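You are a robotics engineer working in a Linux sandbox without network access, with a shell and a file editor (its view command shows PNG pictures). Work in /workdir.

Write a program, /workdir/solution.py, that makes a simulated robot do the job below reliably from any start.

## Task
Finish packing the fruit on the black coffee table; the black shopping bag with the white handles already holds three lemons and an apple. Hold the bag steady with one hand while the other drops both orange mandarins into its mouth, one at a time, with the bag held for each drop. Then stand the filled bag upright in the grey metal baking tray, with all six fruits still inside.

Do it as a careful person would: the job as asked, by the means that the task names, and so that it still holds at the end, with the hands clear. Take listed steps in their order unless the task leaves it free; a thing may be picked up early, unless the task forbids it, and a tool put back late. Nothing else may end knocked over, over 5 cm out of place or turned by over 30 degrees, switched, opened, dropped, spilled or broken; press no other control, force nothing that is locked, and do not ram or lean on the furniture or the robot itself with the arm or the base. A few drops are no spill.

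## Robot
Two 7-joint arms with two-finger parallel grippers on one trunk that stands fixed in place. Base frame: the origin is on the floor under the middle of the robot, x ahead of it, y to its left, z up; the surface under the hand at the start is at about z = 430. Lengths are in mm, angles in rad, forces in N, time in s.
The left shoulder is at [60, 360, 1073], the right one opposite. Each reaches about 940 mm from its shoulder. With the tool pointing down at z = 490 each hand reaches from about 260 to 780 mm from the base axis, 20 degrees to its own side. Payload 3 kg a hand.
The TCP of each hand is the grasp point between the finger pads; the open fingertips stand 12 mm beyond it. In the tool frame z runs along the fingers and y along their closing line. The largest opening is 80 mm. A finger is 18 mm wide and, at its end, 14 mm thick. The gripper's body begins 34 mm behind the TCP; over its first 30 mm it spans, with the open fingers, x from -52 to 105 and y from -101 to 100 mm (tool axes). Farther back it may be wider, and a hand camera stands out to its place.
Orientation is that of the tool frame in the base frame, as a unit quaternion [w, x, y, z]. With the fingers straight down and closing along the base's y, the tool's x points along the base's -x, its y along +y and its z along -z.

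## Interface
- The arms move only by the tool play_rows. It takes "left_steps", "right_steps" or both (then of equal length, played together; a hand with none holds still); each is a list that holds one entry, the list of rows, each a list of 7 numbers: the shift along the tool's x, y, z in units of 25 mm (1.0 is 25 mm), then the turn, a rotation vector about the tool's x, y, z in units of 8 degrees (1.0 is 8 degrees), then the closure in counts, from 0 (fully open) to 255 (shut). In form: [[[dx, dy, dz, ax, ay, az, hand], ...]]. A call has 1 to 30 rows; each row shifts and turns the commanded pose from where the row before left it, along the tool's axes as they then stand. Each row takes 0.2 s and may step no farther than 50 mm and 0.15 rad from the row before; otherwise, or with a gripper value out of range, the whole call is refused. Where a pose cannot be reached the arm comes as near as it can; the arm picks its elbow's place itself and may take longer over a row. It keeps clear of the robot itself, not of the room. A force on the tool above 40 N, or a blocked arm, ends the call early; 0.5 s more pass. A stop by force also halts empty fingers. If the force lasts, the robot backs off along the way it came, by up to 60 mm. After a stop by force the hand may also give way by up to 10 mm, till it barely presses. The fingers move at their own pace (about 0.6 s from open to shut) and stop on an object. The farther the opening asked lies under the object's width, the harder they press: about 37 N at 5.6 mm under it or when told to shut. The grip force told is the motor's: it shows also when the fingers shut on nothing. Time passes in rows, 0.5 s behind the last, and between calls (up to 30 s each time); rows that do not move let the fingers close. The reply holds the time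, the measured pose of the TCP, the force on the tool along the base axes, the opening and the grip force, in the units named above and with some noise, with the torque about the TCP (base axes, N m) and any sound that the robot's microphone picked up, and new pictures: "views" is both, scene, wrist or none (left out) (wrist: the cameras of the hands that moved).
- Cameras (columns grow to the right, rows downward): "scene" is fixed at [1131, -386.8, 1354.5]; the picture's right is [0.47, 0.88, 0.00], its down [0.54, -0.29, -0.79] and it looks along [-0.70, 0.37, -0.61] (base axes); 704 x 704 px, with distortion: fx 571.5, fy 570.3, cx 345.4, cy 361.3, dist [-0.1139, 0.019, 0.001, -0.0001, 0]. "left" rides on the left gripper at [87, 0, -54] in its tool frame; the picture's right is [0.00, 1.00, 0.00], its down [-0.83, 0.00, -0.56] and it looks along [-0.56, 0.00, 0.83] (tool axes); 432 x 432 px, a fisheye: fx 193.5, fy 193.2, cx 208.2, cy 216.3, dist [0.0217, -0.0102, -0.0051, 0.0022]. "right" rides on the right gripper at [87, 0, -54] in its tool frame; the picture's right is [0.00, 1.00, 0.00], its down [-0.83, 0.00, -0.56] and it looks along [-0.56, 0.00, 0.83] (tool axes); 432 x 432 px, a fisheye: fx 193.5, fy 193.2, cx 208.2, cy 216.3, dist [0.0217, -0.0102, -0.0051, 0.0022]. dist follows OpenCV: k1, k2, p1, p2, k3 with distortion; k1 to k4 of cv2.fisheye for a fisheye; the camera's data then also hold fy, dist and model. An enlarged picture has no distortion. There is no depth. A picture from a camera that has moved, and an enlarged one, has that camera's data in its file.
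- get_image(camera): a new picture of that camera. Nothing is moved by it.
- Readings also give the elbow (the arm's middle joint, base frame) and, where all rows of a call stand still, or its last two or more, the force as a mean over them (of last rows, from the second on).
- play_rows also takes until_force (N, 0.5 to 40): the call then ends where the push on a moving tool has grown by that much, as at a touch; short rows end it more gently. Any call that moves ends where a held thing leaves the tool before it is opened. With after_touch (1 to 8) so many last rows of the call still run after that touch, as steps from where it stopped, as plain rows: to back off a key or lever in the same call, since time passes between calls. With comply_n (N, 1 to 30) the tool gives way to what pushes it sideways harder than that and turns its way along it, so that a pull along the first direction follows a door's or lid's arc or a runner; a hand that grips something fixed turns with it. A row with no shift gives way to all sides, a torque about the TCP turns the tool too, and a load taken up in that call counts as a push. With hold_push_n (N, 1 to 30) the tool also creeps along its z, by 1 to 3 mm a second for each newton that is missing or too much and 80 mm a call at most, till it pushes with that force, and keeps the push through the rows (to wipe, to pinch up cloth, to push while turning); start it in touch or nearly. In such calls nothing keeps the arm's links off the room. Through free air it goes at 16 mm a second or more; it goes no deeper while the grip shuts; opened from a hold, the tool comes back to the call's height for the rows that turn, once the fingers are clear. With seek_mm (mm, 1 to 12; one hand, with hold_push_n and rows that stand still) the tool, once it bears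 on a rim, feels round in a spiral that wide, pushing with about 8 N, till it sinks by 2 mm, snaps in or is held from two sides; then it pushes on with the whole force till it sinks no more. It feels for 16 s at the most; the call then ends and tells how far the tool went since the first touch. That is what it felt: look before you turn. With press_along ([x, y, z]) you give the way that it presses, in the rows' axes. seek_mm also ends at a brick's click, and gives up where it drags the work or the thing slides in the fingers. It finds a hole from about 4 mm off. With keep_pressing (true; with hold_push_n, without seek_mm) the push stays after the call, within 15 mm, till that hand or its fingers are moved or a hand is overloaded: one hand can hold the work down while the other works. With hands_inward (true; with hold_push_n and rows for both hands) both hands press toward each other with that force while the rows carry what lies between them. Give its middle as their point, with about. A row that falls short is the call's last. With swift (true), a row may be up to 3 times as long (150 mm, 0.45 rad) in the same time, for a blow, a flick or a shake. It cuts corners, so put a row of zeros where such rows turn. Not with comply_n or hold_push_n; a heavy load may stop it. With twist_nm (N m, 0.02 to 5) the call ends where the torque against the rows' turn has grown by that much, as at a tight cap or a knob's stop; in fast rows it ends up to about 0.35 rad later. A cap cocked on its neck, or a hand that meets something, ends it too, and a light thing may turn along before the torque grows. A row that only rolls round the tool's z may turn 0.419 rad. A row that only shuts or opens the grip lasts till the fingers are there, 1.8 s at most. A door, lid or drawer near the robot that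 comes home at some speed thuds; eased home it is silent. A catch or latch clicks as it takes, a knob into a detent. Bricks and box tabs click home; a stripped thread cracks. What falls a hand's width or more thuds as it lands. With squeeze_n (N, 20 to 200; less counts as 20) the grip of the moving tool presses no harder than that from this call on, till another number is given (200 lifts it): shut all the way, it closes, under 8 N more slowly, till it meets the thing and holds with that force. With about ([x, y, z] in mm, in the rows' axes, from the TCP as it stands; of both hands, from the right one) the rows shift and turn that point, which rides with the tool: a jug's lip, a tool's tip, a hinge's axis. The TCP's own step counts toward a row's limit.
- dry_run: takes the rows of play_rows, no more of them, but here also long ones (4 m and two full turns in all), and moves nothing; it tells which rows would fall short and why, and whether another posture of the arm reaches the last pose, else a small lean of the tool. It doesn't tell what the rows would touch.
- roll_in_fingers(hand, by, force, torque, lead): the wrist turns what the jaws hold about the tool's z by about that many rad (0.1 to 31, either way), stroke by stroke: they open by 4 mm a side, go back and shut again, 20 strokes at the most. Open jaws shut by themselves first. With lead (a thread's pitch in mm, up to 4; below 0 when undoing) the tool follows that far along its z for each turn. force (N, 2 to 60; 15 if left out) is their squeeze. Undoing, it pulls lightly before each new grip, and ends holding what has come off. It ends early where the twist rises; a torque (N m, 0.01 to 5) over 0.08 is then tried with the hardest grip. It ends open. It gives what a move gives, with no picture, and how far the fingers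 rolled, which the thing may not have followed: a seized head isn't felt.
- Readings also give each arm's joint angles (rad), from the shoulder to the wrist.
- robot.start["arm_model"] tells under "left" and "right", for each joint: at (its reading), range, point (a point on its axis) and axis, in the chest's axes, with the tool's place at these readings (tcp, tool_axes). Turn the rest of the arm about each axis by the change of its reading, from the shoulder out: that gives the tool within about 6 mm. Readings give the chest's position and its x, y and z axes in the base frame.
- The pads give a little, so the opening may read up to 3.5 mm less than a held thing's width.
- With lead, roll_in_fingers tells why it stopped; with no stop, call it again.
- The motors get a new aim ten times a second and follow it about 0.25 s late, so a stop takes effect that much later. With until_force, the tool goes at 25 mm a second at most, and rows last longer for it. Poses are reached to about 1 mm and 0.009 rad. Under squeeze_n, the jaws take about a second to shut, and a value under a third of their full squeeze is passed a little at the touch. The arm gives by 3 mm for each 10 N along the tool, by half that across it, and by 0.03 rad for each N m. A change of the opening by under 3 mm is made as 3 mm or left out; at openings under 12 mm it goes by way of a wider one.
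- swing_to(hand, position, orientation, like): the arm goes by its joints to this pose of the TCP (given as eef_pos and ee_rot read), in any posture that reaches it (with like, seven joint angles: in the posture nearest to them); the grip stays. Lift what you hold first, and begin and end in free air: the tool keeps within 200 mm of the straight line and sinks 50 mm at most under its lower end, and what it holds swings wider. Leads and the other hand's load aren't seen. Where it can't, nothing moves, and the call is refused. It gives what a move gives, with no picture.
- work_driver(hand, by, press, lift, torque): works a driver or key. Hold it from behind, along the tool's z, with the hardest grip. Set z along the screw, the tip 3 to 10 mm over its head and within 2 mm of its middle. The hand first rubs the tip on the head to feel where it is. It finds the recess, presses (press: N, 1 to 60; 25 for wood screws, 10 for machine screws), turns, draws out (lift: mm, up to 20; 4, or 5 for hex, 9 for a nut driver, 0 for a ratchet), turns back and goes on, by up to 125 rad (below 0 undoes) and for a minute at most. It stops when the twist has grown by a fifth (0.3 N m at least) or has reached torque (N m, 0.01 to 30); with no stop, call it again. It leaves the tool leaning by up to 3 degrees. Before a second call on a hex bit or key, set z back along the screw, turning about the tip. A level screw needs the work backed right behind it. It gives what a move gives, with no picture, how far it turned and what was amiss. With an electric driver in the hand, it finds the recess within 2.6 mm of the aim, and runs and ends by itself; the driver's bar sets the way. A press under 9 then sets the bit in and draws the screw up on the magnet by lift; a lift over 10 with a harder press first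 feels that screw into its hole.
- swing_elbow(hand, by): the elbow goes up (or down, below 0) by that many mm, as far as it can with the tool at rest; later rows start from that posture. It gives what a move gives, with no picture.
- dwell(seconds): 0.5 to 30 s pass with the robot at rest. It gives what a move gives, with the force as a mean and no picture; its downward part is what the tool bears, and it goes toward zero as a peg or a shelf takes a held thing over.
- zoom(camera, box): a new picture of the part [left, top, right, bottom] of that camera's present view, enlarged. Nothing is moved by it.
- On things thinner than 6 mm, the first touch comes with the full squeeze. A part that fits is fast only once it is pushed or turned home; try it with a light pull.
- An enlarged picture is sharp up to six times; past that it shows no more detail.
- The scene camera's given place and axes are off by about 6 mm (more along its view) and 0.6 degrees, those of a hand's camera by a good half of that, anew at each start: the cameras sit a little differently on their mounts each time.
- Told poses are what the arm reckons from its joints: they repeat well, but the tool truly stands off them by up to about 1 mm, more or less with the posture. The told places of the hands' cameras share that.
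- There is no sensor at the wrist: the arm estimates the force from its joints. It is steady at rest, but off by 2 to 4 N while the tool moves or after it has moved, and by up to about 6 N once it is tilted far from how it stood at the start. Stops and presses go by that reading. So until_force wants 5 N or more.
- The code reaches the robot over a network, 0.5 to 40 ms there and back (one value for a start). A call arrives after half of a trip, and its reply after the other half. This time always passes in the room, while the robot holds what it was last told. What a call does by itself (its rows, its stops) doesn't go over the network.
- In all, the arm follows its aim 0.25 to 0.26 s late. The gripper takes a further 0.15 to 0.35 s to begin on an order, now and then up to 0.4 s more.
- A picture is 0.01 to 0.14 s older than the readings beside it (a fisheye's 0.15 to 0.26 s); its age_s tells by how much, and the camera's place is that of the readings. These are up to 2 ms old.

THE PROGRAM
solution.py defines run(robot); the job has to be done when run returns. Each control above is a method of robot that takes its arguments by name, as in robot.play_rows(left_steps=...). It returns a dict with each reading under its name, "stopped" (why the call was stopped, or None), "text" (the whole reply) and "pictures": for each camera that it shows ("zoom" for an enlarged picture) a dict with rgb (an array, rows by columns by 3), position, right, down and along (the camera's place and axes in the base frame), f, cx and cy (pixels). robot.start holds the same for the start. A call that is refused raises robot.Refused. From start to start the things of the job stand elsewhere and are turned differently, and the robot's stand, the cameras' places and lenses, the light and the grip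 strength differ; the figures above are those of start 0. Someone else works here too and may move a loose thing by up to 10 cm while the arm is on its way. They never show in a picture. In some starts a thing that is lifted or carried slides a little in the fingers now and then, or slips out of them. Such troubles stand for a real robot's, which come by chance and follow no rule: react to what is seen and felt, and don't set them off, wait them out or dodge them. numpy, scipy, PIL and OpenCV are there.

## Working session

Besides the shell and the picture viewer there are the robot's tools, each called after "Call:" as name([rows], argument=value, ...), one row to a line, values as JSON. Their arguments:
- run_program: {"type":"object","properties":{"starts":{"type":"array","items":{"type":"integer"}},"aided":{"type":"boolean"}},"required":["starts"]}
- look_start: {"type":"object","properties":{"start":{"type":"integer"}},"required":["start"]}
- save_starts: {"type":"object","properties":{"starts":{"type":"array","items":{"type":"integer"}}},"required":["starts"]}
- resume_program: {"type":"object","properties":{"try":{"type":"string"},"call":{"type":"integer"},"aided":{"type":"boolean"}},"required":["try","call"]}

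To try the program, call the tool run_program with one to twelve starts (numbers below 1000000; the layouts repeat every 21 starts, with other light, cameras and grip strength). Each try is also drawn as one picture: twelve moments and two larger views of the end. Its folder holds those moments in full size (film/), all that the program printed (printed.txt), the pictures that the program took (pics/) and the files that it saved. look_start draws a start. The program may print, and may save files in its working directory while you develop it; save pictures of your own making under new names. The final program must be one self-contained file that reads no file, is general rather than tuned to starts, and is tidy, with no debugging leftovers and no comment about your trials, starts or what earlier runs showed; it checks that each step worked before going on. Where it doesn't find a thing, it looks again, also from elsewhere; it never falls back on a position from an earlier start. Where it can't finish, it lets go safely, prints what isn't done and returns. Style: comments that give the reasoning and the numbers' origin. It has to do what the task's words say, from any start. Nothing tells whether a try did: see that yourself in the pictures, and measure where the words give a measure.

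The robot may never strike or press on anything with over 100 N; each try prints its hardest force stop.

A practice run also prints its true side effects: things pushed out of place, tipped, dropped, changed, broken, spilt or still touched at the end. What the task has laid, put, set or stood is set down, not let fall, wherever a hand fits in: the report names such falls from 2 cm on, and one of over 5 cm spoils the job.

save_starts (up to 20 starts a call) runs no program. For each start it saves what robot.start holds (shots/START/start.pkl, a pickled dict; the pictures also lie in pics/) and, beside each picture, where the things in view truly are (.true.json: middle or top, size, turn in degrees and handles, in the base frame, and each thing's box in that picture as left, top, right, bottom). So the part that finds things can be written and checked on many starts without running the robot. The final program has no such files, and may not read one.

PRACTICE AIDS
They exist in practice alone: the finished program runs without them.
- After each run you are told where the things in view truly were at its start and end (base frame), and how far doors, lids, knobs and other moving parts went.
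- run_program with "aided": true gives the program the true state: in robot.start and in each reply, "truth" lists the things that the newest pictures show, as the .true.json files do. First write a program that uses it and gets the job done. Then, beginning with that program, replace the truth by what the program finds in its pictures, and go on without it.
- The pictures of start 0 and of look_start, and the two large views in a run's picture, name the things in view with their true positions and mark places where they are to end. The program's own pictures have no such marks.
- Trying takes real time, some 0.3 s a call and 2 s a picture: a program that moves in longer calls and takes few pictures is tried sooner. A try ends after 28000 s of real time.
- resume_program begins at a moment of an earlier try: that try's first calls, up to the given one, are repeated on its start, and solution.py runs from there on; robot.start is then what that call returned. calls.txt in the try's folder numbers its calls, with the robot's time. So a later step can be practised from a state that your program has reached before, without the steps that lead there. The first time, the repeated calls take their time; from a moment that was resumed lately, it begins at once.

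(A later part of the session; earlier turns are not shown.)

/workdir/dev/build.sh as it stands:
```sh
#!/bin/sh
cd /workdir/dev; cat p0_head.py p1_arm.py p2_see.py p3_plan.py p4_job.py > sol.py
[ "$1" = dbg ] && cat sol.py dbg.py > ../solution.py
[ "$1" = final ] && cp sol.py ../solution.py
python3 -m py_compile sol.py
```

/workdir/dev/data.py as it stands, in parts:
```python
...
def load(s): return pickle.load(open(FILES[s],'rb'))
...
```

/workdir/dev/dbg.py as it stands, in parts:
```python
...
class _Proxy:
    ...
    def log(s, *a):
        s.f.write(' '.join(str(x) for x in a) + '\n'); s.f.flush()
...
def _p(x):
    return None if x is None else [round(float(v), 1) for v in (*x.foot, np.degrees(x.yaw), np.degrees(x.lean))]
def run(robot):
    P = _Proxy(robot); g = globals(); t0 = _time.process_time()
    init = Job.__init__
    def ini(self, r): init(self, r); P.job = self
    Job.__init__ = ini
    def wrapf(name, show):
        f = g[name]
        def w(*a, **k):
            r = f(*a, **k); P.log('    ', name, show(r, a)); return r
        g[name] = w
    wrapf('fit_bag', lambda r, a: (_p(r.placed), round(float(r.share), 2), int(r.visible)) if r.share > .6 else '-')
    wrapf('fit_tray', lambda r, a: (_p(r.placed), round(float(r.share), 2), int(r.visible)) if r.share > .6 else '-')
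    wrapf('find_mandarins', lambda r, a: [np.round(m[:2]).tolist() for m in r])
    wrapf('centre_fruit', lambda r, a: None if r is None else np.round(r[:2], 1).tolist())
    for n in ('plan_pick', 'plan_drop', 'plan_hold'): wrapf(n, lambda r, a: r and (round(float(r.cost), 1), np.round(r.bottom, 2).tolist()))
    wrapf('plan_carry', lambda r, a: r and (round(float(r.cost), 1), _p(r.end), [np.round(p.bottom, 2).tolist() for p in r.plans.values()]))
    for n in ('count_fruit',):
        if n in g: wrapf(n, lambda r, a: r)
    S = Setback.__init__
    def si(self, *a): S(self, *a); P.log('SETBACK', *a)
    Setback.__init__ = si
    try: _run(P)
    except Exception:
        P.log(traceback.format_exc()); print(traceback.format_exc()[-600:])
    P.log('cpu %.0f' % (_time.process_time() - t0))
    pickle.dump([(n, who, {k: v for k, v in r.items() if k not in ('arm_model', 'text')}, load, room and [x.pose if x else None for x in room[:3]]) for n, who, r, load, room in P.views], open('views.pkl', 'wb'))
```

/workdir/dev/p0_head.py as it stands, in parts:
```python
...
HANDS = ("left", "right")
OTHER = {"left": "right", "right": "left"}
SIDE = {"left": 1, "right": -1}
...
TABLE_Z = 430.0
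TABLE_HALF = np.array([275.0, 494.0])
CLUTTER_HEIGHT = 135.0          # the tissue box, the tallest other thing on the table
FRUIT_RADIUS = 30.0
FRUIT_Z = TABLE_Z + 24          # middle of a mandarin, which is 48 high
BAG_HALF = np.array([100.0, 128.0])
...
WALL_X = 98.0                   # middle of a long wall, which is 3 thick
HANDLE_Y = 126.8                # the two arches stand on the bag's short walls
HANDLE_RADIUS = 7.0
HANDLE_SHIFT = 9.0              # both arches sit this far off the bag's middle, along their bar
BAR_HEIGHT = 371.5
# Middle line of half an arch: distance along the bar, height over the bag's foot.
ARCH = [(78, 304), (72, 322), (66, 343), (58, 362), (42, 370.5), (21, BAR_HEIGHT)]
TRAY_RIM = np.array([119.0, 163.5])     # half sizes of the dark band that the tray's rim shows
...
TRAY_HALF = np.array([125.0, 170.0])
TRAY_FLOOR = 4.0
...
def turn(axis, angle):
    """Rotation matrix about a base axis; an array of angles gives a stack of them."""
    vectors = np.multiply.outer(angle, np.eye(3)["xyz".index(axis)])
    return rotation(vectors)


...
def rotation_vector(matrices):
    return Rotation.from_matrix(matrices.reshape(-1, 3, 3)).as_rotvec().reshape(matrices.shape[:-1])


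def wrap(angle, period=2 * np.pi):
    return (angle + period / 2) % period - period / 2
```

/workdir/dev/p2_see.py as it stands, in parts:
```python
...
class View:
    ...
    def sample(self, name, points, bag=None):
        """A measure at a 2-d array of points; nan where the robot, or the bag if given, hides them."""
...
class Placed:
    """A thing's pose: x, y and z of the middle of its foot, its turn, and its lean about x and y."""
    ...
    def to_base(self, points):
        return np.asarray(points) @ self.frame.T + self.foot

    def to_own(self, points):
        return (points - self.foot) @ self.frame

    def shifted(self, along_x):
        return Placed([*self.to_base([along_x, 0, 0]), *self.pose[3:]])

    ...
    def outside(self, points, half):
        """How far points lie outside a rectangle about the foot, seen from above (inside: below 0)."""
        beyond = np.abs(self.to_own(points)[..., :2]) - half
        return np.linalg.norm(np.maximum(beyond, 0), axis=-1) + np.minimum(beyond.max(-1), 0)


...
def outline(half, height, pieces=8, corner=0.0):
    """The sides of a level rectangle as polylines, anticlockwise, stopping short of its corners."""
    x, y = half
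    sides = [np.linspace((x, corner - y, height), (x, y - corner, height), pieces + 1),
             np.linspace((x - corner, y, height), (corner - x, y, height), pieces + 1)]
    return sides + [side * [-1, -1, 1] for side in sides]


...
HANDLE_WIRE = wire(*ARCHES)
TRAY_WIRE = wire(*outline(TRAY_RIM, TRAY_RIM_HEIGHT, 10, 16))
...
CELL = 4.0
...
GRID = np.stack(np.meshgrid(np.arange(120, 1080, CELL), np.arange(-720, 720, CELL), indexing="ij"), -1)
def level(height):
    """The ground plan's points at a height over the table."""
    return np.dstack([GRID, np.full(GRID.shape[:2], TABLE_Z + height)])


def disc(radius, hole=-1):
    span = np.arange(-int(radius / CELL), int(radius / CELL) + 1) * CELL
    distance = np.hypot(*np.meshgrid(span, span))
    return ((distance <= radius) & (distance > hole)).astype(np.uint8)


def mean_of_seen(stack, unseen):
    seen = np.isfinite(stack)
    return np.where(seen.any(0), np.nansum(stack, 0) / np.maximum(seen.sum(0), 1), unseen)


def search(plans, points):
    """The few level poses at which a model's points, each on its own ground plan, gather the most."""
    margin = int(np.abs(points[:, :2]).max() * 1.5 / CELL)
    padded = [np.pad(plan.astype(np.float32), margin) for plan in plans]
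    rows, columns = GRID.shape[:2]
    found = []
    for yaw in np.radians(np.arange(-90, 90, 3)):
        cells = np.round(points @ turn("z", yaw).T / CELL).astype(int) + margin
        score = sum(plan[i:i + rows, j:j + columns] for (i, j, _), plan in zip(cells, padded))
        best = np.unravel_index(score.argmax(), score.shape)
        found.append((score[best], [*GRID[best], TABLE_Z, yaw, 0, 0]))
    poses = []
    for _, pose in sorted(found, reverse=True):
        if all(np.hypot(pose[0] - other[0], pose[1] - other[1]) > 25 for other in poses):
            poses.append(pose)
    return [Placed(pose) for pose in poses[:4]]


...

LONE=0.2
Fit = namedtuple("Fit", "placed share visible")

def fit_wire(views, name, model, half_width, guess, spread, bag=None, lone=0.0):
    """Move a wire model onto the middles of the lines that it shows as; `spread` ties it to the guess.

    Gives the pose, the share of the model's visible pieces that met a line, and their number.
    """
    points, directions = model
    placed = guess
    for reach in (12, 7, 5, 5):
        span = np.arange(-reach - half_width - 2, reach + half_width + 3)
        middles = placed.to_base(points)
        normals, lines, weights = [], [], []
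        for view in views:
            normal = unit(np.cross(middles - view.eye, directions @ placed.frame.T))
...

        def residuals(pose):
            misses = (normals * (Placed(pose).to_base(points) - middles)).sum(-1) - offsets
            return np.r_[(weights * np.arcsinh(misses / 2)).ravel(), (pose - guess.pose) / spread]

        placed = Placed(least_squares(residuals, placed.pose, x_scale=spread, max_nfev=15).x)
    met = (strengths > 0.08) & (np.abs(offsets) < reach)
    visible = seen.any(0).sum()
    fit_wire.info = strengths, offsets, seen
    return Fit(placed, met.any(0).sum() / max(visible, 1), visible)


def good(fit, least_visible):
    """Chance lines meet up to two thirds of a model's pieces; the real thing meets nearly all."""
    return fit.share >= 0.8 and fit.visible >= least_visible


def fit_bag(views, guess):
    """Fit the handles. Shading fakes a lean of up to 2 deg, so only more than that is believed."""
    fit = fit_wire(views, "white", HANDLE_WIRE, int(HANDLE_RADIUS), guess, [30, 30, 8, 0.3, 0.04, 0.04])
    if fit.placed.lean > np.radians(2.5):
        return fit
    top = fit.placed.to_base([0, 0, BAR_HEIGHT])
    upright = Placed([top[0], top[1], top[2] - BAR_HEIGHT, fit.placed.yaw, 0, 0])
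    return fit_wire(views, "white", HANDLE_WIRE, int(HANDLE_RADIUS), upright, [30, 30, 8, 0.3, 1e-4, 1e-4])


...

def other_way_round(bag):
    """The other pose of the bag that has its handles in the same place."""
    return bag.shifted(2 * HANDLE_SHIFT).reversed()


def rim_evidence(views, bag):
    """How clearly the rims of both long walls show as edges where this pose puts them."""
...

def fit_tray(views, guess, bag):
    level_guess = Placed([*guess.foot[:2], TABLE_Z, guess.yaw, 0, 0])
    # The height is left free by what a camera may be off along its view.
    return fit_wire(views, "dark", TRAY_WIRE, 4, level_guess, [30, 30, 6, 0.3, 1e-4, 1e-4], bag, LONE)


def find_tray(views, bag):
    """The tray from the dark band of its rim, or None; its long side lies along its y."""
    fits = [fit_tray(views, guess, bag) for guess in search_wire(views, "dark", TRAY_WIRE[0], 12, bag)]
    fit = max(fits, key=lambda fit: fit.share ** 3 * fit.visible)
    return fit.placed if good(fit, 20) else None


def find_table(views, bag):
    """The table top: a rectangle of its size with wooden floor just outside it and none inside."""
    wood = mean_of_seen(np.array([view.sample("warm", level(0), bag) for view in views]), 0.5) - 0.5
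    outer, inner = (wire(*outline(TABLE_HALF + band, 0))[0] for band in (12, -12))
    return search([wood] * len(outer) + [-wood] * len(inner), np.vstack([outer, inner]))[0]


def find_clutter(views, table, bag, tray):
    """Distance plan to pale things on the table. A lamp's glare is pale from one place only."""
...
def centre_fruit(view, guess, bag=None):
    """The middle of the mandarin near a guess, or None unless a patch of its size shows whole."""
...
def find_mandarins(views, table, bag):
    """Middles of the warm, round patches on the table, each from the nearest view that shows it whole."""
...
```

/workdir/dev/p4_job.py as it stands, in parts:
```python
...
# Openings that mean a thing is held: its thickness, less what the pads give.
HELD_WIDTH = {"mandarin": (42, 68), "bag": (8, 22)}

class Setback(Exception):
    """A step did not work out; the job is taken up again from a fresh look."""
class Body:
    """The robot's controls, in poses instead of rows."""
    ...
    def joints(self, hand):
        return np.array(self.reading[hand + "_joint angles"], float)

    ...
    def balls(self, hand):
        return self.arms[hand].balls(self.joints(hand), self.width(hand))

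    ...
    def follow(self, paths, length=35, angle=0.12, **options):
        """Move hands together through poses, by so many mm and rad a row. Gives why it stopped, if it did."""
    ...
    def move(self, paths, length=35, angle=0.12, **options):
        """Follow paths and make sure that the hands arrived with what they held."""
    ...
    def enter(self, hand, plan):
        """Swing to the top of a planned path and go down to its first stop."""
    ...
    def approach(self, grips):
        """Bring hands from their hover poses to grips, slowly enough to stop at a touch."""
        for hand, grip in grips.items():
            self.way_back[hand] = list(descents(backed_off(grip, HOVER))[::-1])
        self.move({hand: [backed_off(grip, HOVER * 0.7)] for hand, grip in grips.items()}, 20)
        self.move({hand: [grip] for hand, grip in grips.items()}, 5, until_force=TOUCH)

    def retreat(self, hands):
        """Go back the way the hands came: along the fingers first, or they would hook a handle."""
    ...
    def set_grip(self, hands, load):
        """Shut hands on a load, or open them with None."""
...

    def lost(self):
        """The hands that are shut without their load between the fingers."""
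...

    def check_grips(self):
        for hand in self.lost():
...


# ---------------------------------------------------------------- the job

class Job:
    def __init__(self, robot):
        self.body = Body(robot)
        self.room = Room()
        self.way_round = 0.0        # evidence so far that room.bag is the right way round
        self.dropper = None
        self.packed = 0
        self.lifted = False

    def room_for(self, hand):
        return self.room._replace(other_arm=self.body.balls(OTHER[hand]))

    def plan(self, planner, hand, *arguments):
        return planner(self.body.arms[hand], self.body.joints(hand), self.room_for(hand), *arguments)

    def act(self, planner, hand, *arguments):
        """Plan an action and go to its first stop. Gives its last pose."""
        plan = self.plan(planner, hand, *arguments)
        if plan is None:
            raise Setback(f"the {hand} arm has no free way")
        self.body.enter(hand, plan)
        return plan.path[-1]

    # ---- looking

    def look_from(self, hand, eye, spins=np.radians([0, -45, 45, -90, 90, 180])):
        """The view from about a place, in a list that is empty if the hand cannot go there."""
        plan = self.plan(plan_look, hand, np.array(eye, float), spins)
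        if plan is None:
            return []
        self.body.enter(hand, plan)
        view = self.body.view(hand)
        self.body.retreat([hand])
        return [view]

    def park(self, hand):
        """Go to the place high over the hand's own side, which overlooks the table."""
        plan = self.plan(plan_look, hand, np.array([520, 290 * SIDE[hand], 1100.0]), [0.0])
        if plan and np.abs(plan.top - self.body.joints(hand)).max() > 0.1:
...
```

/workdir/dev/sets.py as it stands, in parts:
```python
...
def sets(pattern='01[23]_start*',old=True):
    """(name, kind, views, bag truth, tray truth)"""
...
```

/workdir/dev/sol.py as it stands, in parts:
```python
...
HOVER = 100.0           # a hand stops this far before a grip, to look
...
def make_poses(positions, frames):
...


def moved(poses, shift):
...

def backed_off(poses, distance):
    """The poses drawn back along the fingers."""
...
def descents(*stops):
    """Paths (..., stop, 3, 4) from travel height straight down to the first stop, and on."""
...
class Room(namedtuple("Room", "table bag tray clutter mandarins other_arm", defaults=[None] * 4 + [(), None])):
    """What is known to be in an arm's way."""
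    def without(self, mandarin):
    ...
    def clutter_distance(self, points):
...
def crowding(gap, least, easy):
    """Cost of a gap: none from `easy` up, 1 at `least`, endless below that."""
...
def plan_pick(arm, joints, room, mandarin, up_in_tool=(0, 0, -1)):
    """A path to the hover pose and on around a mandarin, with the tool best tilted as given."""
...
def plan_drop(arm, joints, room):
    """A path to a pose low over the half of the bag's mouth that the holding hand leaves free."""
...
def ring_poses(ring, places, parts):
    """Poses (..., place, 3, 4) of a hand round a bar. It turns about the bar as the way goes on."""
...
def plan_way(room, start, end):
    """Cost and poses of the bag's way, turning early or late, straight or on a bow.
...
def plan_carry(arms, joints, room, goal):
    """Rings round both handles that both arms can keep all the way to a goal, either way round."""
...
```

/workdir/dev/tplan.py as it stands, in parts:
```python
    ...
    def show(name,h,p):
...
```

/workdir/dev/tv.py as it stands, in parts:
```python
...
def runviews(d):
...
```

```bash
cd /workdir/dev && python3 - <<'E'
s=open('p0_head.py').read()
s=s.replace("HANDLE_Y = 126.8 ","HANDLE_Y = 128.0 ").replace("ARCH = [(78, 304), (72, 322), (66, 343), (58, 362), (42, 370.5), (21, BAR_HEIGHT)]","ARCH = [(78, 304), (72, 322), (67, 343), (59, 363), (42, 371), (21, BAR_HEIGHT)]")
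s=s.replace("FRUIT_RADIUS = 30.0\n","FRUIT_AT_START, FRUIT_AT_END = 4, 6     # in the bag, by the task's words\nFRUIT_RADIUS = 30.0\n")
open('p0_head.py','w').write(s)

s=open('p2_see.py').read()
s=s.replace('LONE=0.2\n','').replace("    fit_wire.info = strengths, offsets, seen\n","")
a=s.index('def search(plans'); b=s.index('Fit = namedtuple')
s=s[:a]+'''def search(plans, points, allowed=True):
    """The few level poses at which a model's points, each on its own ground plan, gather the most."""
    margin = int(np.abs(points[:, :2]).max() * 1.5 / CELL)
    padded = [np.pad(plan.astype(np.float32), margin) for plan in plans]
    rows, columns = GRID.shape[:2]
    found = []
    for yaw in np.radians(np.arange(-90, 90, 3)):
        cells = np.round(points @ turn("z", yaw).T / CELL).astype(int) + margin
        score = allowed * sum(plan[i:i + rows, j:j + columns] for (i, j, _), plan in zip(cells, padded))
        best = np.unravel_index(score.argmax(), score.shape)
        found.append((score[best], [*GRID[best], TABLE_Z, yaw, 0, 0]))
    poses = []
    for _, pose in sorted(found, reverse=True):
        if all(np.hypot(pose[0] - other[0], pose[1] - other[1]) > 25 for other in poses):
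            poses.append(pose)
    return [Placed(pose) for pose in poses[:4]]


def search_wire(views, name, points, width, room):
    """Poses on the table at which a wire model lies on lines that are thinner than twice `width`."""
    heights = np.round(points[:, 2] / 5) * 5
    lines = {}
    for height in set(heights):
        stack = []
        for view in views:
            plan = view.sample(name, level(height), room.bag)
            thin = cv2.morphologyEx(np.nan_to_num(plan, nan=-20), cv2.MORPH_TOPHAT, disc(width))
            stack.append(np.where(np.isfinite(plan), np.minimum(thin, 0.8), np.nan))
        lines[height] = cv2.GaussianBlur(mean_of_seen(np.array(stack), 0.0), (0, 0), 0.8)
    on_table = room.table.outside(level(0), TABLE_HALF) < -40 if room.table else True
    return search([lines[height] for height in heights], points, on_table)


'''+s[b:]
a=s.index('def fit_bag'); b=s.index('def other_way_round')
s=s[:a]+'''def best_fit(fits):
    return max(fits, key=lambda fit: fit.share ** 3 * fit.visible)


def fit_bag(views, guess, lean_spread=0.15):
    spread = [60, 60, 15, 0.3, lean_spread, lean_spread]
    return fit_wire(views, "white", HANDLE_WIRE, int(HANDLE_RADIUS), guess, spread)


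def find_bag(views, room):
    """The best fit of the bag's white handles. It may be the wrong way round: see rim_evidence."""
    guesses = search_wire(views, "white", HANDLE_WIRE[0] - [HANDLE_SHIFT, 0, 0], 16, room._replace(bag=None))
    guesses = [guess.shifted(-HANDLE_SHIFT) for guess in guesses]
    return best_fit(fit_bag(views, guess) for guess in ([room.bag] if room.bag else []) + guesses)


def upright(views, bag):
    """The pose fitted anew as an upright one, with the handles in the same place."""
    top = bag.to_base([0, 0, BAR_HEIGHT])
    return fit_bag(views, Placed([top[0], top[1], top[2] - BAR_HEIGHT, bag.yaw, 0, 0]), 1e-4).placed


'''+s[b:]
a=s.index('def fit_tray'); b=s.index('def find_table')
s=s[:a]+'''def fit_tray(views, guess, bag):
    level_guess = Placed([*guess.foot[:2], TABLE_Z, guess.yaw, 0, 0])
    # The height is left free by what a camera may be off along its view. The band's inner edge,
    # against the bright metal, counts alone too: its outer one may be lost against the table.
    return fit_wire(views, "dark", TRAY_WIRE, 4, level_guess, [30, 30, 6, 0.3, 1e-4, 1e-4], bag, 0.3)


def find_tray(views, room):
    """The best fit of the dark band of the tray's rim; its long side lies along its y."""
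    guesses = ([room.tray] if room.tray else []) + search_wire(views, "dark", TRAY_WIRE[0], 12, room)
    return best_fit(fit_tray(views, guess, room.bag) for guess in guesses)


'''+s[b:]
s=s.replace('''    Gives the pose, the share of the model's visible pieces that met a line, and their number.
''','''    A line's first edge alone counts as if a second one had `lone` times its strength. Gives the
    pose, the share of the model's visible pieces that met a line, and their number.
''')
s+='''

def count_fruit(view, bag):
    """How many warm patches of a fruit's size show on the bag's floor."""
    step = 2.0
    spans = [np.arange(-half - 8, half + 8, step) for half in BAG_HALF]
    floor = np.stack(np.meshgrid(*spans, FRUIT_RADIUS, indexing="ij"), -1)[:, :, 0]
    warm = np.pad(view.sample("warm", bag.to_base(floor)) > 0.5, 1).astype(np.uint8)
    # A lamp's glare leaves holes in them.
    for hole in cv2.findContours(warm, cv2.RETR_LIST, cv2.CHAIN_APPROX_NONE)[0]:
        if cv2.contourArea(hole) * step ** 2 < 400:
            cv2.drawContours(warm, [hole], 0, 1, -1)
    depth = cv2.distanceTransform(warm, cv2.DIST_L2, 5)[1:-1, 1:-1] * step
    count = 0
    # Half a fruit still holds a circle of radius 14, and no two middles are closer than 48.
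    while depth.max() > 14:
        middle = floor[np.unravel_index(depth.argmax(), depth.shape)]
        depth[np.linalg.norm(floor - middle, axis=-1) < 48] = 0
        count += 1
    return count
'''
open('p2_see.py','w').write(s)

s=open('p4_job.py').read()
s=s.replace('''HELD_WIDTH = {"mandarin": (42, 68), "bag": (8, 22)}''','''HELD_WIDTH = {"mandarin": (42, 68), "rim": (1.2, 9), "handle": (-1, 5)}''')
s=s[:s.index('# ---------------------------------------------------------------- the job')]
s+='''# ---------------------------------------------------------------- the job

LOOK_SPINS = np.radians([0, -45, 45, -90, 90, 180])
LEVEL = np.radians(3)       # the cameras' errors fake a lean up to this; on the tray's rim it is more
TOP = [0, 0, BAR_HEIGHT]


class Job:
    def __init__(self, robot):
        self.body = Body(robot)
        self.room = Room()
        self.way_round = 0.0            # evidence so far that room.bag is the right way round
        self.inside = FRUIT_AT_START    # fruit in the bag, as last counted
        self.wanted = FRUIT_AT_END      # less, once a fruit has been searched for in vain
        self.dropper = None
        self.rings = {}
        self.lifted = 0.0               # how far the hands have to come down for the bag to stand

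    def room_for(self, hand):
        return self.room._replace(other_arm=self.body.balls(OTHER[hand]))

    def plan(self, planner, hand, *arguments):
        return planner(self.body.arms[hand], self.body.joints(hand), self.room_for(hand), *arguments)

    def act(self, planner, hand, *arguments):
        """Plan an action and go to its first stop. Gives its last pose."""
        plan = self.plan(planner, hand, *arguments)
        if plan is None:
            raise Setback(f"the {hand} arm has no free way")
        self.body.enter(hand, plan)
        return plan.path[-1]

    def bag_hand(self):
        """The hand on the bag's side."""
        return "right" if self.room.bag and self.room.bag.foot[1] < 0 else "left"

    # ---- looking

    def look_from(self, hand, eye, spins=LOOK_SPINS):
        """The view from about a place, in a list that is empty if the hand cannot go there."""
        plan = self.plan(plan_look, hand, np.array(eye, float), spins)
        if plan is None:
            return []
        self.body.enter(hand, plan)
        view = self.body.view(hand)
        self.body.retreat([hand])
        return [view]

    def park(self, hand):
        """Go to the place high over the hand's own side, which overlooks the table."""
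        plan = self.plan(plan_look, hand, np.array([520, 290 * SIDE[hand], 1100.0]), [0.0])
        if plan and np.abs(plan.top - self.body.joints(hand)).max() > 0.1:
            self.body.enter(hand, plan)

    def looks(self):
        """More and more views of the table: from both sides first, then from further places."""
        free = [hand for hand in HANDS if self.body.load[hand] != "rim"]
        for hand in free:
            self.park(hand)
        views = [self.body.view(hand) for hand in free]
        yield views
        # Between them these places see the table on all sides of the bag, wherever it stands.
        for x, y in ((620, 0), (380, 0), (700, 250), (700, -250), (330, 450), (330, -450), (620, 500), (620, -500)):
            hand = max(free, key=lambda hand: SIDE[hand] * (y or -SIDE[self.bag_hand()]))
            views += self.look_from(hand, [x, y, 1000])
            self.park(hand)
            yield views

    def note_bag(self, bag, views):
        """Take over a sighting of the bag, keeping count of which way round it stands."""
        tray = self.room.tray
        # Only the tray's rim can make it lean.
        if bag.lean < LEVEL or not tray or tray.outside(bag.foot, TRAY_HALF) > np.hypot(*BAG_HALF):
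            bag = upright(views, bag)
            # Its height is then that of its ground, which is known better than it is seen.
            in_tray = tray and tray.outside(bag.foot, TRAY_HALF - BAG_HALF) < 0
            bag = Placed([*bag.foot[:2], TABLE_Z + TRAY_FLOOR * bool(in_tray), bag.yaw, 0, 0])
        if self.room.bag and np.cos(bag.yaw - self.room.bag.yaw) < 0:
            bag = other_way_round(bag)
        self.way_round += rim_evidence(views, bag) - rim_evidence(views, other_way_round(bag))
        if self.way_round < 0:
            bag, self.way_round = other_way_round(bag), -self.way_round
        self.room = self.room._replace(bag=bag)

    def interpret(self, views):
        """Find all the things in some views. Gives what is missing, or None."""
        if not self.body.holding("rim"):
            fit = find_bag(views, self.room)
            if not good(fit, 14):
                return "the bag"
            self.note_bag(fit.placed, views)
        if not self.room.table:
            self.room = self.room._replace(table=find_table(views, self.room.bag))
        table, bag, tray, clutter = self.room[:4]
        fit = find_tray(views, self.room)
        # From afar a faint tray will do at first: it is measured from near by before it is used.
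        if good(fit, 20) or (not tray and fit.share >= 0.6):
            if not tray or np.linalg.norm((fit.placed.foot - tray.foot)[:2]) > 15:
                tray, clutter = fit.placed, find_clutter(views, table, bag, fit.placed)
        if not tray:
            return "the tray"
        self.room = Room(table, bag, tray, clutter, find_mandarins(views, table, bag))
        return "a mandarin" if self.fruit_known() < self.wanted else None

    def fruit_known(self):
        return self.inside + len(self.room.mandarins) + len(self.body.holding("mandarin"))

    def survey(self):
        """Look over the table till everything is found. Gives the views."""
        for views in self.looks():
            missing = self.interpret(views)
            if not missing:
                return views
        if missing != "a mandarin":
            raise Setback(f"cannot find {missing}")
        self.wanted = self.fruit_known()
        return views

    def see_bag(self, limit):
        """Look at the handles with both hands; the bag must still be where it was, within a limit."""
        views = [self.body.view(hand) for hand in HANDS]
        fit = find_bag(views, self.room)
        shift = (fit.placed.to_base(TOP) - self.room.bag.to_base(TOP))[:2]
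        if np.cos(fit.placed.yaw - self.room.bag.yaw) < 0:
            shift = (other_way_round(fit.placed).to_base(TOP) - self.room.bag.to_base(TOP))[:2]
        # So near by, shade hides a part of the handles from the fit.
        if fit.share < 0.65 or fit.visible < 6 or np.linalg.norm(shift) > limit:
            raise Setback("the bag is no longer where it was")
        return fit.placed, views

    def close_in(self, grips, load):
        """From the hover poses: aim anew at the bag, go in, look once more, and shut."""
        planned_for = self.room.bag
        self.note_bag(*self.see_bag(20))
        if np.cos(self.room.bag.yaw - planned_for.yaw) < 0:
            raise Setback("the bag stands the other way round")
        self.body.approach({hand: make_poses(self.room.bag.to_base(planned_for.to_own(grip[:, 3])),
                                             self.room.bag.frame @ planned_for.frame.T @ grip[:, :3])
                            for hand, grip in grips.items()})
        self.see_bag(15)
        self.body.set_grip(list(grips), load)
        self.body.check_grips()

    def release(self):
        hands = self.body.holding("rim") + self.body.holding("handle")
        if hands:
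            for hand in hands:
                self.body.way_back[hand] = list(descents(backed_off(self.body.pose(hand), HOVER))[::-1])
            self.body.set_grip(hands, None)
            self.body.retreat(hands)

    # ---- mandarins

    def pick(self, hand, mandarin):
        grip = self.act(plan_pick, hand, mandarin)
        seen = self.see_mandarin(hand, mandarin, 25)
        self.body.approach({hand: moved(grip, seen - mandarin)})
        self.see_mandarin(hand, seen, 13)       # the open fingers leave it 12 on either side
        self.body.set_grip([hand], "mandarin")
        self.body.check_grips()
        self.room = self.room.without(seen)
        self.body.retreat([hand])

    def see_mandarin(self, hand, expected, limit):
        seen = centre_fruit(self.body.view(hand), expected)
        if seen is None or np.linalg.norm(seen - expected) > limit:
            raise Setback("the mandarin is no longer where it was")
        return seen

    def put_down(self, hand, for_other_hand=True):
        """Set the held mandarin on a free place of the table, where the other hand reaches it too."""
        room, arms = self.room, self.body.arms
        places = level(FRUIT_Z - TABLE_Z)[::8, ::8].reshape(-1, 3)
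        space = np.min([-room.table.outside(places, TABLE_HALF), room.bag.outside(places, BAG_HALF) - 20,
                        room.tray.outside(places, TRAY_HALF), room.clutter_distance(places) - 40,
                        *(np.linalg.norm(places - other, axis=1) - 50 for other in room.mandarins)], 0)
        reach = np.max([np.linalg.norm((places - arms[user].shoulder)[:, :2], axis=1)
                        for user in (HANDS if for_other_hand else [hand])], 0)
        cost = crowding(space, 35, 90) + crowding(-reach, -670, -590)
        holder = self.holder_balls(hand) if for_other_hand else None
        for index in np.argsort(cost)[:min(np.isfinite(cost).sum(), 12)]:
            # Held at the tilt that it was picked with, it comes to lie on its flat side and stays.
            plan = self.plan(plan_pick, hand, places[index], self.body.pose(hand)[2, :3])
            if plan and (not for_other_hand or self.can_pick(OTHER[hand], places[index], holder)):
                break
        else:
            raise Setback("there is no free place for the mandarin")
        self.body.enter(hand, plan)
        self.body.way_back[hand] = list(plan.path[-2::-1])
        self.body.move({hand: [moved(plan.path[-1], [0, 0, 15])]}, 20)
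        self.body.follow({hand: [moved(plan.path[-1], [0, 0, -2])]}, 1.5, until_force=6)
        self.body.set_grip([hand], None)
        self.room = room._replace(mandarins=[*room.mandarins, places[index]])
        self.body.retreat([hand])

    def best_hold(self, holder):
        """The hold, on either long wall, that is easiest together with the other hand's drop."""
        arms, dropper = self.body.arms, OTHER[holder]
        best = np.inf, None
        for hold in filter(None, (self.plan(plan_hold, holder, wall) for wall in (-1, 1))):
            room = self.room._replace(other_arm=arms[holder].balls(hold.bottom))
            drop = plan_drop(arms[dropper], self.body.joints(dropper), room)
            if drop and hold.cost + drop.cost < best[0]:
                best = hold.cost + drop.cost, hold
        if not best[1]:
            raise Setback("one hand cannot hold the bag while the other reaches its mouth")
        return best[1]

    def holder_balls(self, holder):
        """The holding arm, as it holds the bag or is going to."""
        if self.body.load[holder] == "rim":
            return self.body.balls(holder)
        return self.body.arms[holder].balls(self.best_hold(holder).bottom)

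    def can_pick(self, hand, mandarin, other_arm):
        room = self.room._replace(other_arm=other_arm)
        return plan_pick(self.body.arms[hand], self.body.joints(hand), room, mandarin) is not None

    def bring_within_reach(self):
        """Let the holding hand first move any mandarin that the dropping hand cannot get at."""
        holder = OTHER[self.dropper]
        holding = self.holder_balls(holder)
        for mandarin in self.room.mandarins:
            if not self.can_pick(self.dropper, mandarin, holding):
                self.release()
                self.park(self.dropper)
                self.pick(holder, mandarin)
                self.put_down(holder)

    def hold(self, hand):
        plan = self.best_hold(hand)
        self.body.enter(hand, plan)
        self.close_in({hand: plan.path[-1]}, "rim")
        self.inside = max(count_fruit(self.body.view(hand), self.room.bag), self.inside)

    def drop(self, hand):
        """Let the mandarin fall into the held bag; the holding hand's camera sees it arrive."""
        self.body.approach({hand: self.act(plan_drop, hand)})
        self.body.set_grip([hand], None)
        self.body.retreat([hand])
        before, self.inside = self.inside, count_fruit(self.body.view(OTHER[hand]), self.room.bag)
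        if self.inside <= before:
            raise Setback("the mandarin does not show in the bag")

    def pack(self):
        self.dropper = dropper = self.dropper or OTHER[self.bag_hand()]
        holder = OTHER[dropper]
        if self.body.load[holder] == "mandarin":
            self.put_down(holder)
        self.bring_within_reach()
        if not self.body.load[holder]:
            self.hold(holder)
        shoulder = self.body.arms[dropper].shoulder
        while self.room.mandarins or self.body.load[dropper]:
            if not self.body.load[dropper]:
                self.pick(dropper, max(self.room.mandarins, key=lambda place: np.linalg.norm(place - shoulder)))
            self.drop(dropper)
        self.release()

    # ---- the bag

    def measure_tray(self):
        """Fit the tray from near by, with the camera turned both ways so that its errors cancel."""
        tray = self.room.tray
        hand = "left" if tray.foot[1] > self.room.bag.foot[1] else "right"
        views = []
        for spin in (0, np.pi):
            views += self.look_from(hand, [*tray.foot[:2], TABLE_Z + 350], [wrap(tray.yaw, np.pi) + spin])
        self.park(hand)
        for views in itertools.chain([views] if views else [], self.looks()):
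            fit = find_tray(views, self.room)
            if good(fit, 20):
                self.room = self.room._replace(tray=fit.placed)
                if np.linalg.norm((fit.placed.foot - tray.foot)[:2]) < 40:
                    return
                self.room = self.room._replace(clutter=find_clutter(views, *self.room[:3]))
                raise Setback("the tray is no longer where it was")
        raise Setback("cannot find the tray")

    def move_bag(self, places, parts):
        """Take the bag through some places, at 50 mm/s: then it does not swing and its fruit lies still."""
        self.lifted = max(places[-1].foot[2] - TABLE_Z, self.lifted)
        self.body.move({hand: ring_poses(ring, places, parts) for hand, ring in self.rings.items()}, 10, 0.035)
        self.room = self.room._replace(bag=places[-1])

    def set_down(self, ground):
        """Lower the hands till the bag stands, with the bars loose in their rings."""
        poses = {hand: [moved(self.body.pose(hand), [0, 0, TABLE_Z + ground - self.room.bag.foot[2]])] for hand in HANDS}
        # A call ends where the load leaves the hands, which is just what is meant here.
        if "left the tool" in (self.body.follow(poses, 3, until_force=12) or ""):
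            self.body.follow(poses, 3, until_force=12)
        self.room = self.room._replace(bag=Placed([*self.room.bag.foot[:2], TABLE_Z + ground, *self.room.bag.pose[3:]]))
        self.lifted = 0

    def sight(self):
        """The bag as the hands at its handles see it, in the frame of where it should be."""
        fit = fit_bag([self.body.view(hand) for hand in HANDS], self.room.bag)
        bag = self.room.bag
        return np.r_[bag.to_own(fit.placed.to_base(TOP)) - TOP, rotation_vector(bag.frame.T @ fit.placed.frame)]

    def carry(self, goal):
        carry = plan_carry(self.body.arms, {hand: self.body.joints(hand) for hand in HANDS}, self.room, goal)
        if carry is None:
            raise Setback("the arms cannot carry the bag there")
        for hand in (self.bag_hand(), OTHER[self.bag_hand()]):
            self.body.enter(hand, carry.plans[hand])
        self.rings = dict(carry.rings)
        self.close_in({hand: ring_poses(ring, [self.room.bag], [0])[0] for hand, ring in self.rings.items()}, "handle")
        standing = self.sight()
        _, way = plan_way(self.room, self.room.bag, carry.end)
        self.move_bag(way[:1], [0])
        self.sight()
        self.set_down(0)
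        change = self.sight() - standing
        if abs(change[0]) > 5:
            self.room = self.room._replace(bag=self.room.bag.shifted(change[0]))
            self.rings = {hand: ring._replace(along=ring.along - change[0]) for hand, ring in self.rings.items()}
            _, way = plan_way(self.room, self.room.bag, carry.end)
        parts = np.linspace(0, 1, len(way))
        for stretch in (slice(0, 1), slice(1, 6), slice(6, None)):
            self.move_bag(way[stretch], parts[stretch])
            self.sight()
        self.set_down(TRAY_FLOOR)
        self.sight()
        self.body.set_grip(HANDS, None)
        self.sight()
        self.body.follow({hand: [backed_off(self.body.pose(hand), HOVER)] for hand in HANDS}, 25)
        self.sight()
        self.body.way_back = {hand: [descents(self.body.pose(hand))[0]] for hand in HANDS}
        self.body.retreat(HANDS)

    def stand_in_tray(self):
        self.measure_tray()
        tray = self.room.tray
        self.carry(Placed([*tray.foot[:2], TABLE_Z + TRAY_FLOOR, tray.yaw, 0, 0]))

    def look_into_bag(self, views):
        """Count the fruit from straight above, which also shows the bag's place best."""
        hand = self.bag_hand()
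        above = self.look_from(hand, self.room.bag.to_base([0, 0, BAR_HEIGHT + 130]))
        self.park(hand)
        fit = find_bag(views + above, self.room)
        if not good(fit, 14):
            raise Setback("the bag is no longer where it was")
        self.note_bag(fit.placed, views + above)
        if above:
            self.inside = count_fruit(above[0], self.room.bag)
        if self.inside < self.wanted:
            raise Setback("a fruit does not show in the bag")

    def stands_in_tray(self):
        bag = self.room.bag
        corners = bag.to_base(np.vstack(outline(BAG_HALF, 0, 1)))
        return bag.lean < LEVEL and self.room.tray.outside(corners, TRAY_HALF).max() < 0

    def recover(self):
        """Bring the hands back up after a setback; a good grip on the standing bag or a fruit is kept."""
        if self.lifted:
            self.set_down(0)
        if self.body.holding("handle"):
            self.release()
        if self.body.lost():
            self.body.set_grip(self.body.lost(), None)
        self.body.retreat([hand for hand in HANDS if self.body.load[hand] != "rim"])

    def advance(self):
        """Look at how things stand and do the next part. Gives whether there was nothing left to do."""
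        self.recover()
        views = self.survey()
        if self.room.mandarins or self.body.holding("mandarin"):
            self.pack()
        elif self.body.holding("rim"):
            self.release()
        else:
            self.look_into_bag(views)
            if self.stands_in_tray():
                return True
            self.stand_in_tray()
        return False


def run(robot):
    job = Job(robot)
    for _ in range(6):
        try:
            if job.advance():
                print("Done.")
                return
        except (Setback, robot.Refused) as setback:
            print("Setback:", setback)
'''
open('p4_job.py','w').write(s)

s=open('dbg.py').read()
s=s.replace("    wrapf('fit_bag', lambda r, a: (_p(r.placed), round(float(r.share), 2), int(r.visible)) if r.share > .6 else '-')\n    wrapf('fit_tray', lambda r, a: (_p(r.placed), round(float(r.share), 2), int(r.visible)) if r.share > .6 else '-')\n",
"""    for n in ('find_bag', 'find_tray'): wrapf(n, lambda r, a: (_p(r.placed), round(float(r.share), 2), int(r.visible)))
    wrapf('upright', lambda r, a: _p(r))
    def wrapm(name, show):
        f = getattr(Job, name)
        def w(*a, **k):
            r = f(*a, **k); P.log('    ', name, show(r, a)); return r
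        setattr(Job, name, w)
    wrapm('sight', lambda r, a: (np.round(r[:3], 1).tolist(), np.round(np.degrees(r[3:]), 1).tolist(), _p(a[0].room.bag)))
    wrapm('stands_in_tray', lambda r, a: (r, _p(a[0].room.bag), _p(a[0].room.tray)))
""")
s=s.replace("[np.round(p.bottom, 2).tolist() for p in r.plans.values()]))","[np.array(x).tolist() for x in r.rings.values()]))")
s=s.replace("for n in ('plan_pick', 'plan_drop', 'plan_hold'): wrapf(n, lambda r, a: r and (round(float(r.cost), 1), np.round(r.bottom, 2).tolist()))","for n in ('plan_pick', 'plan_drop', 'plan_hold'): wrapf(n, lambda r, a: r and (round(float(r.cost), 1), np.round(a[2].bag.to_own(r.path[-1][:, 3])).tolist()))")
open('dbg.py','w').write(s)
E
./build.sh dbg; cat > t21.py <<'E'
from sets import *
for f in sorted(glob.glob('/workdir/runs/01[23]_start*/views.pkl')):
    name=f.split('/')[3]; o=[]
    for n,(v,who,r,ld,room) in runviews(name).items():
        if 'look_from<drop' in who: o.append(count_fruit(v,Placed(room[1])))
    print(name,o)
for name,kind,vs,b,t in sets():
    if kind=='survey':
        fb=find_bag(vs,Room()); ta=find_table(vs,b); ft=find_tray(vs,Room(ta,b))
        e=np.linalg.norm((ft.placed.foot-t.foot)[:2])
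        if ft.share<.8 or e>10 or fb.share<.9: print(name,'bag %.2f tray %.2f %d err %.0f'%(fb.share,ft.share,ft.visible,e))
E
python3 t21.py
```

```text
012_start0 [5, 6]
013_start1 [5, 6]
013_start10 [5, 6]
013_start2 [5, 6]
013_start3 [5, 6]
013_start4 [5, 6]
013_start5 [5, 6]
013_start6 [5, 6]
013_start7 [5, 6]
013_start8 [5, 6]
013_start9 [5, 6]
o5 bag 0.88 tray 1.00 40 err 4
o10 bag 0.92 tray 0.75 40 err 5
13s10:3 bag 0.92 tray 0.75 40 err 3
13s10:45 bag 0.96 tray 0.70 40 err 3
13s10:123 bag 0.96 tray 0.62 40 err 4
13s8:3 bag 0.85 tray 0.97 40 err 19
```

Call:
run_program(starts=[2], aided=true)

```text
start 2: the program ran to its end; ended at 177 s after 111 calls; force stops 0; side effects: none; picture: runs/015_start2/film.png
truly, at the start (base frame, mm): shopping bag middle [440.0, 283.0, 619.0], turned 0.0 degrees; mandarin middle [590.0, 87.0, 454.0], turned 142.0 degrees; mandarin middle [401.0, 90.0, 454.0], turned -95.0 degrees; baking sheet middle [629.0, -242.0, 439.0], turned -97.0 degrees
truly, at the end (base frame, mm): shopping bag middle [627.0, -240.0, 623.0], turned -5.0 degrees; mandarin middle [684.0, -257.0, 466.0], turned 86.0 degrees; mandarin middle [626.0, -216.0, 462.0], turned -49.0 degrees; baking sheet middle [629.0, -242.0, 439.0], turned -97.0 degrees
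Done.
```

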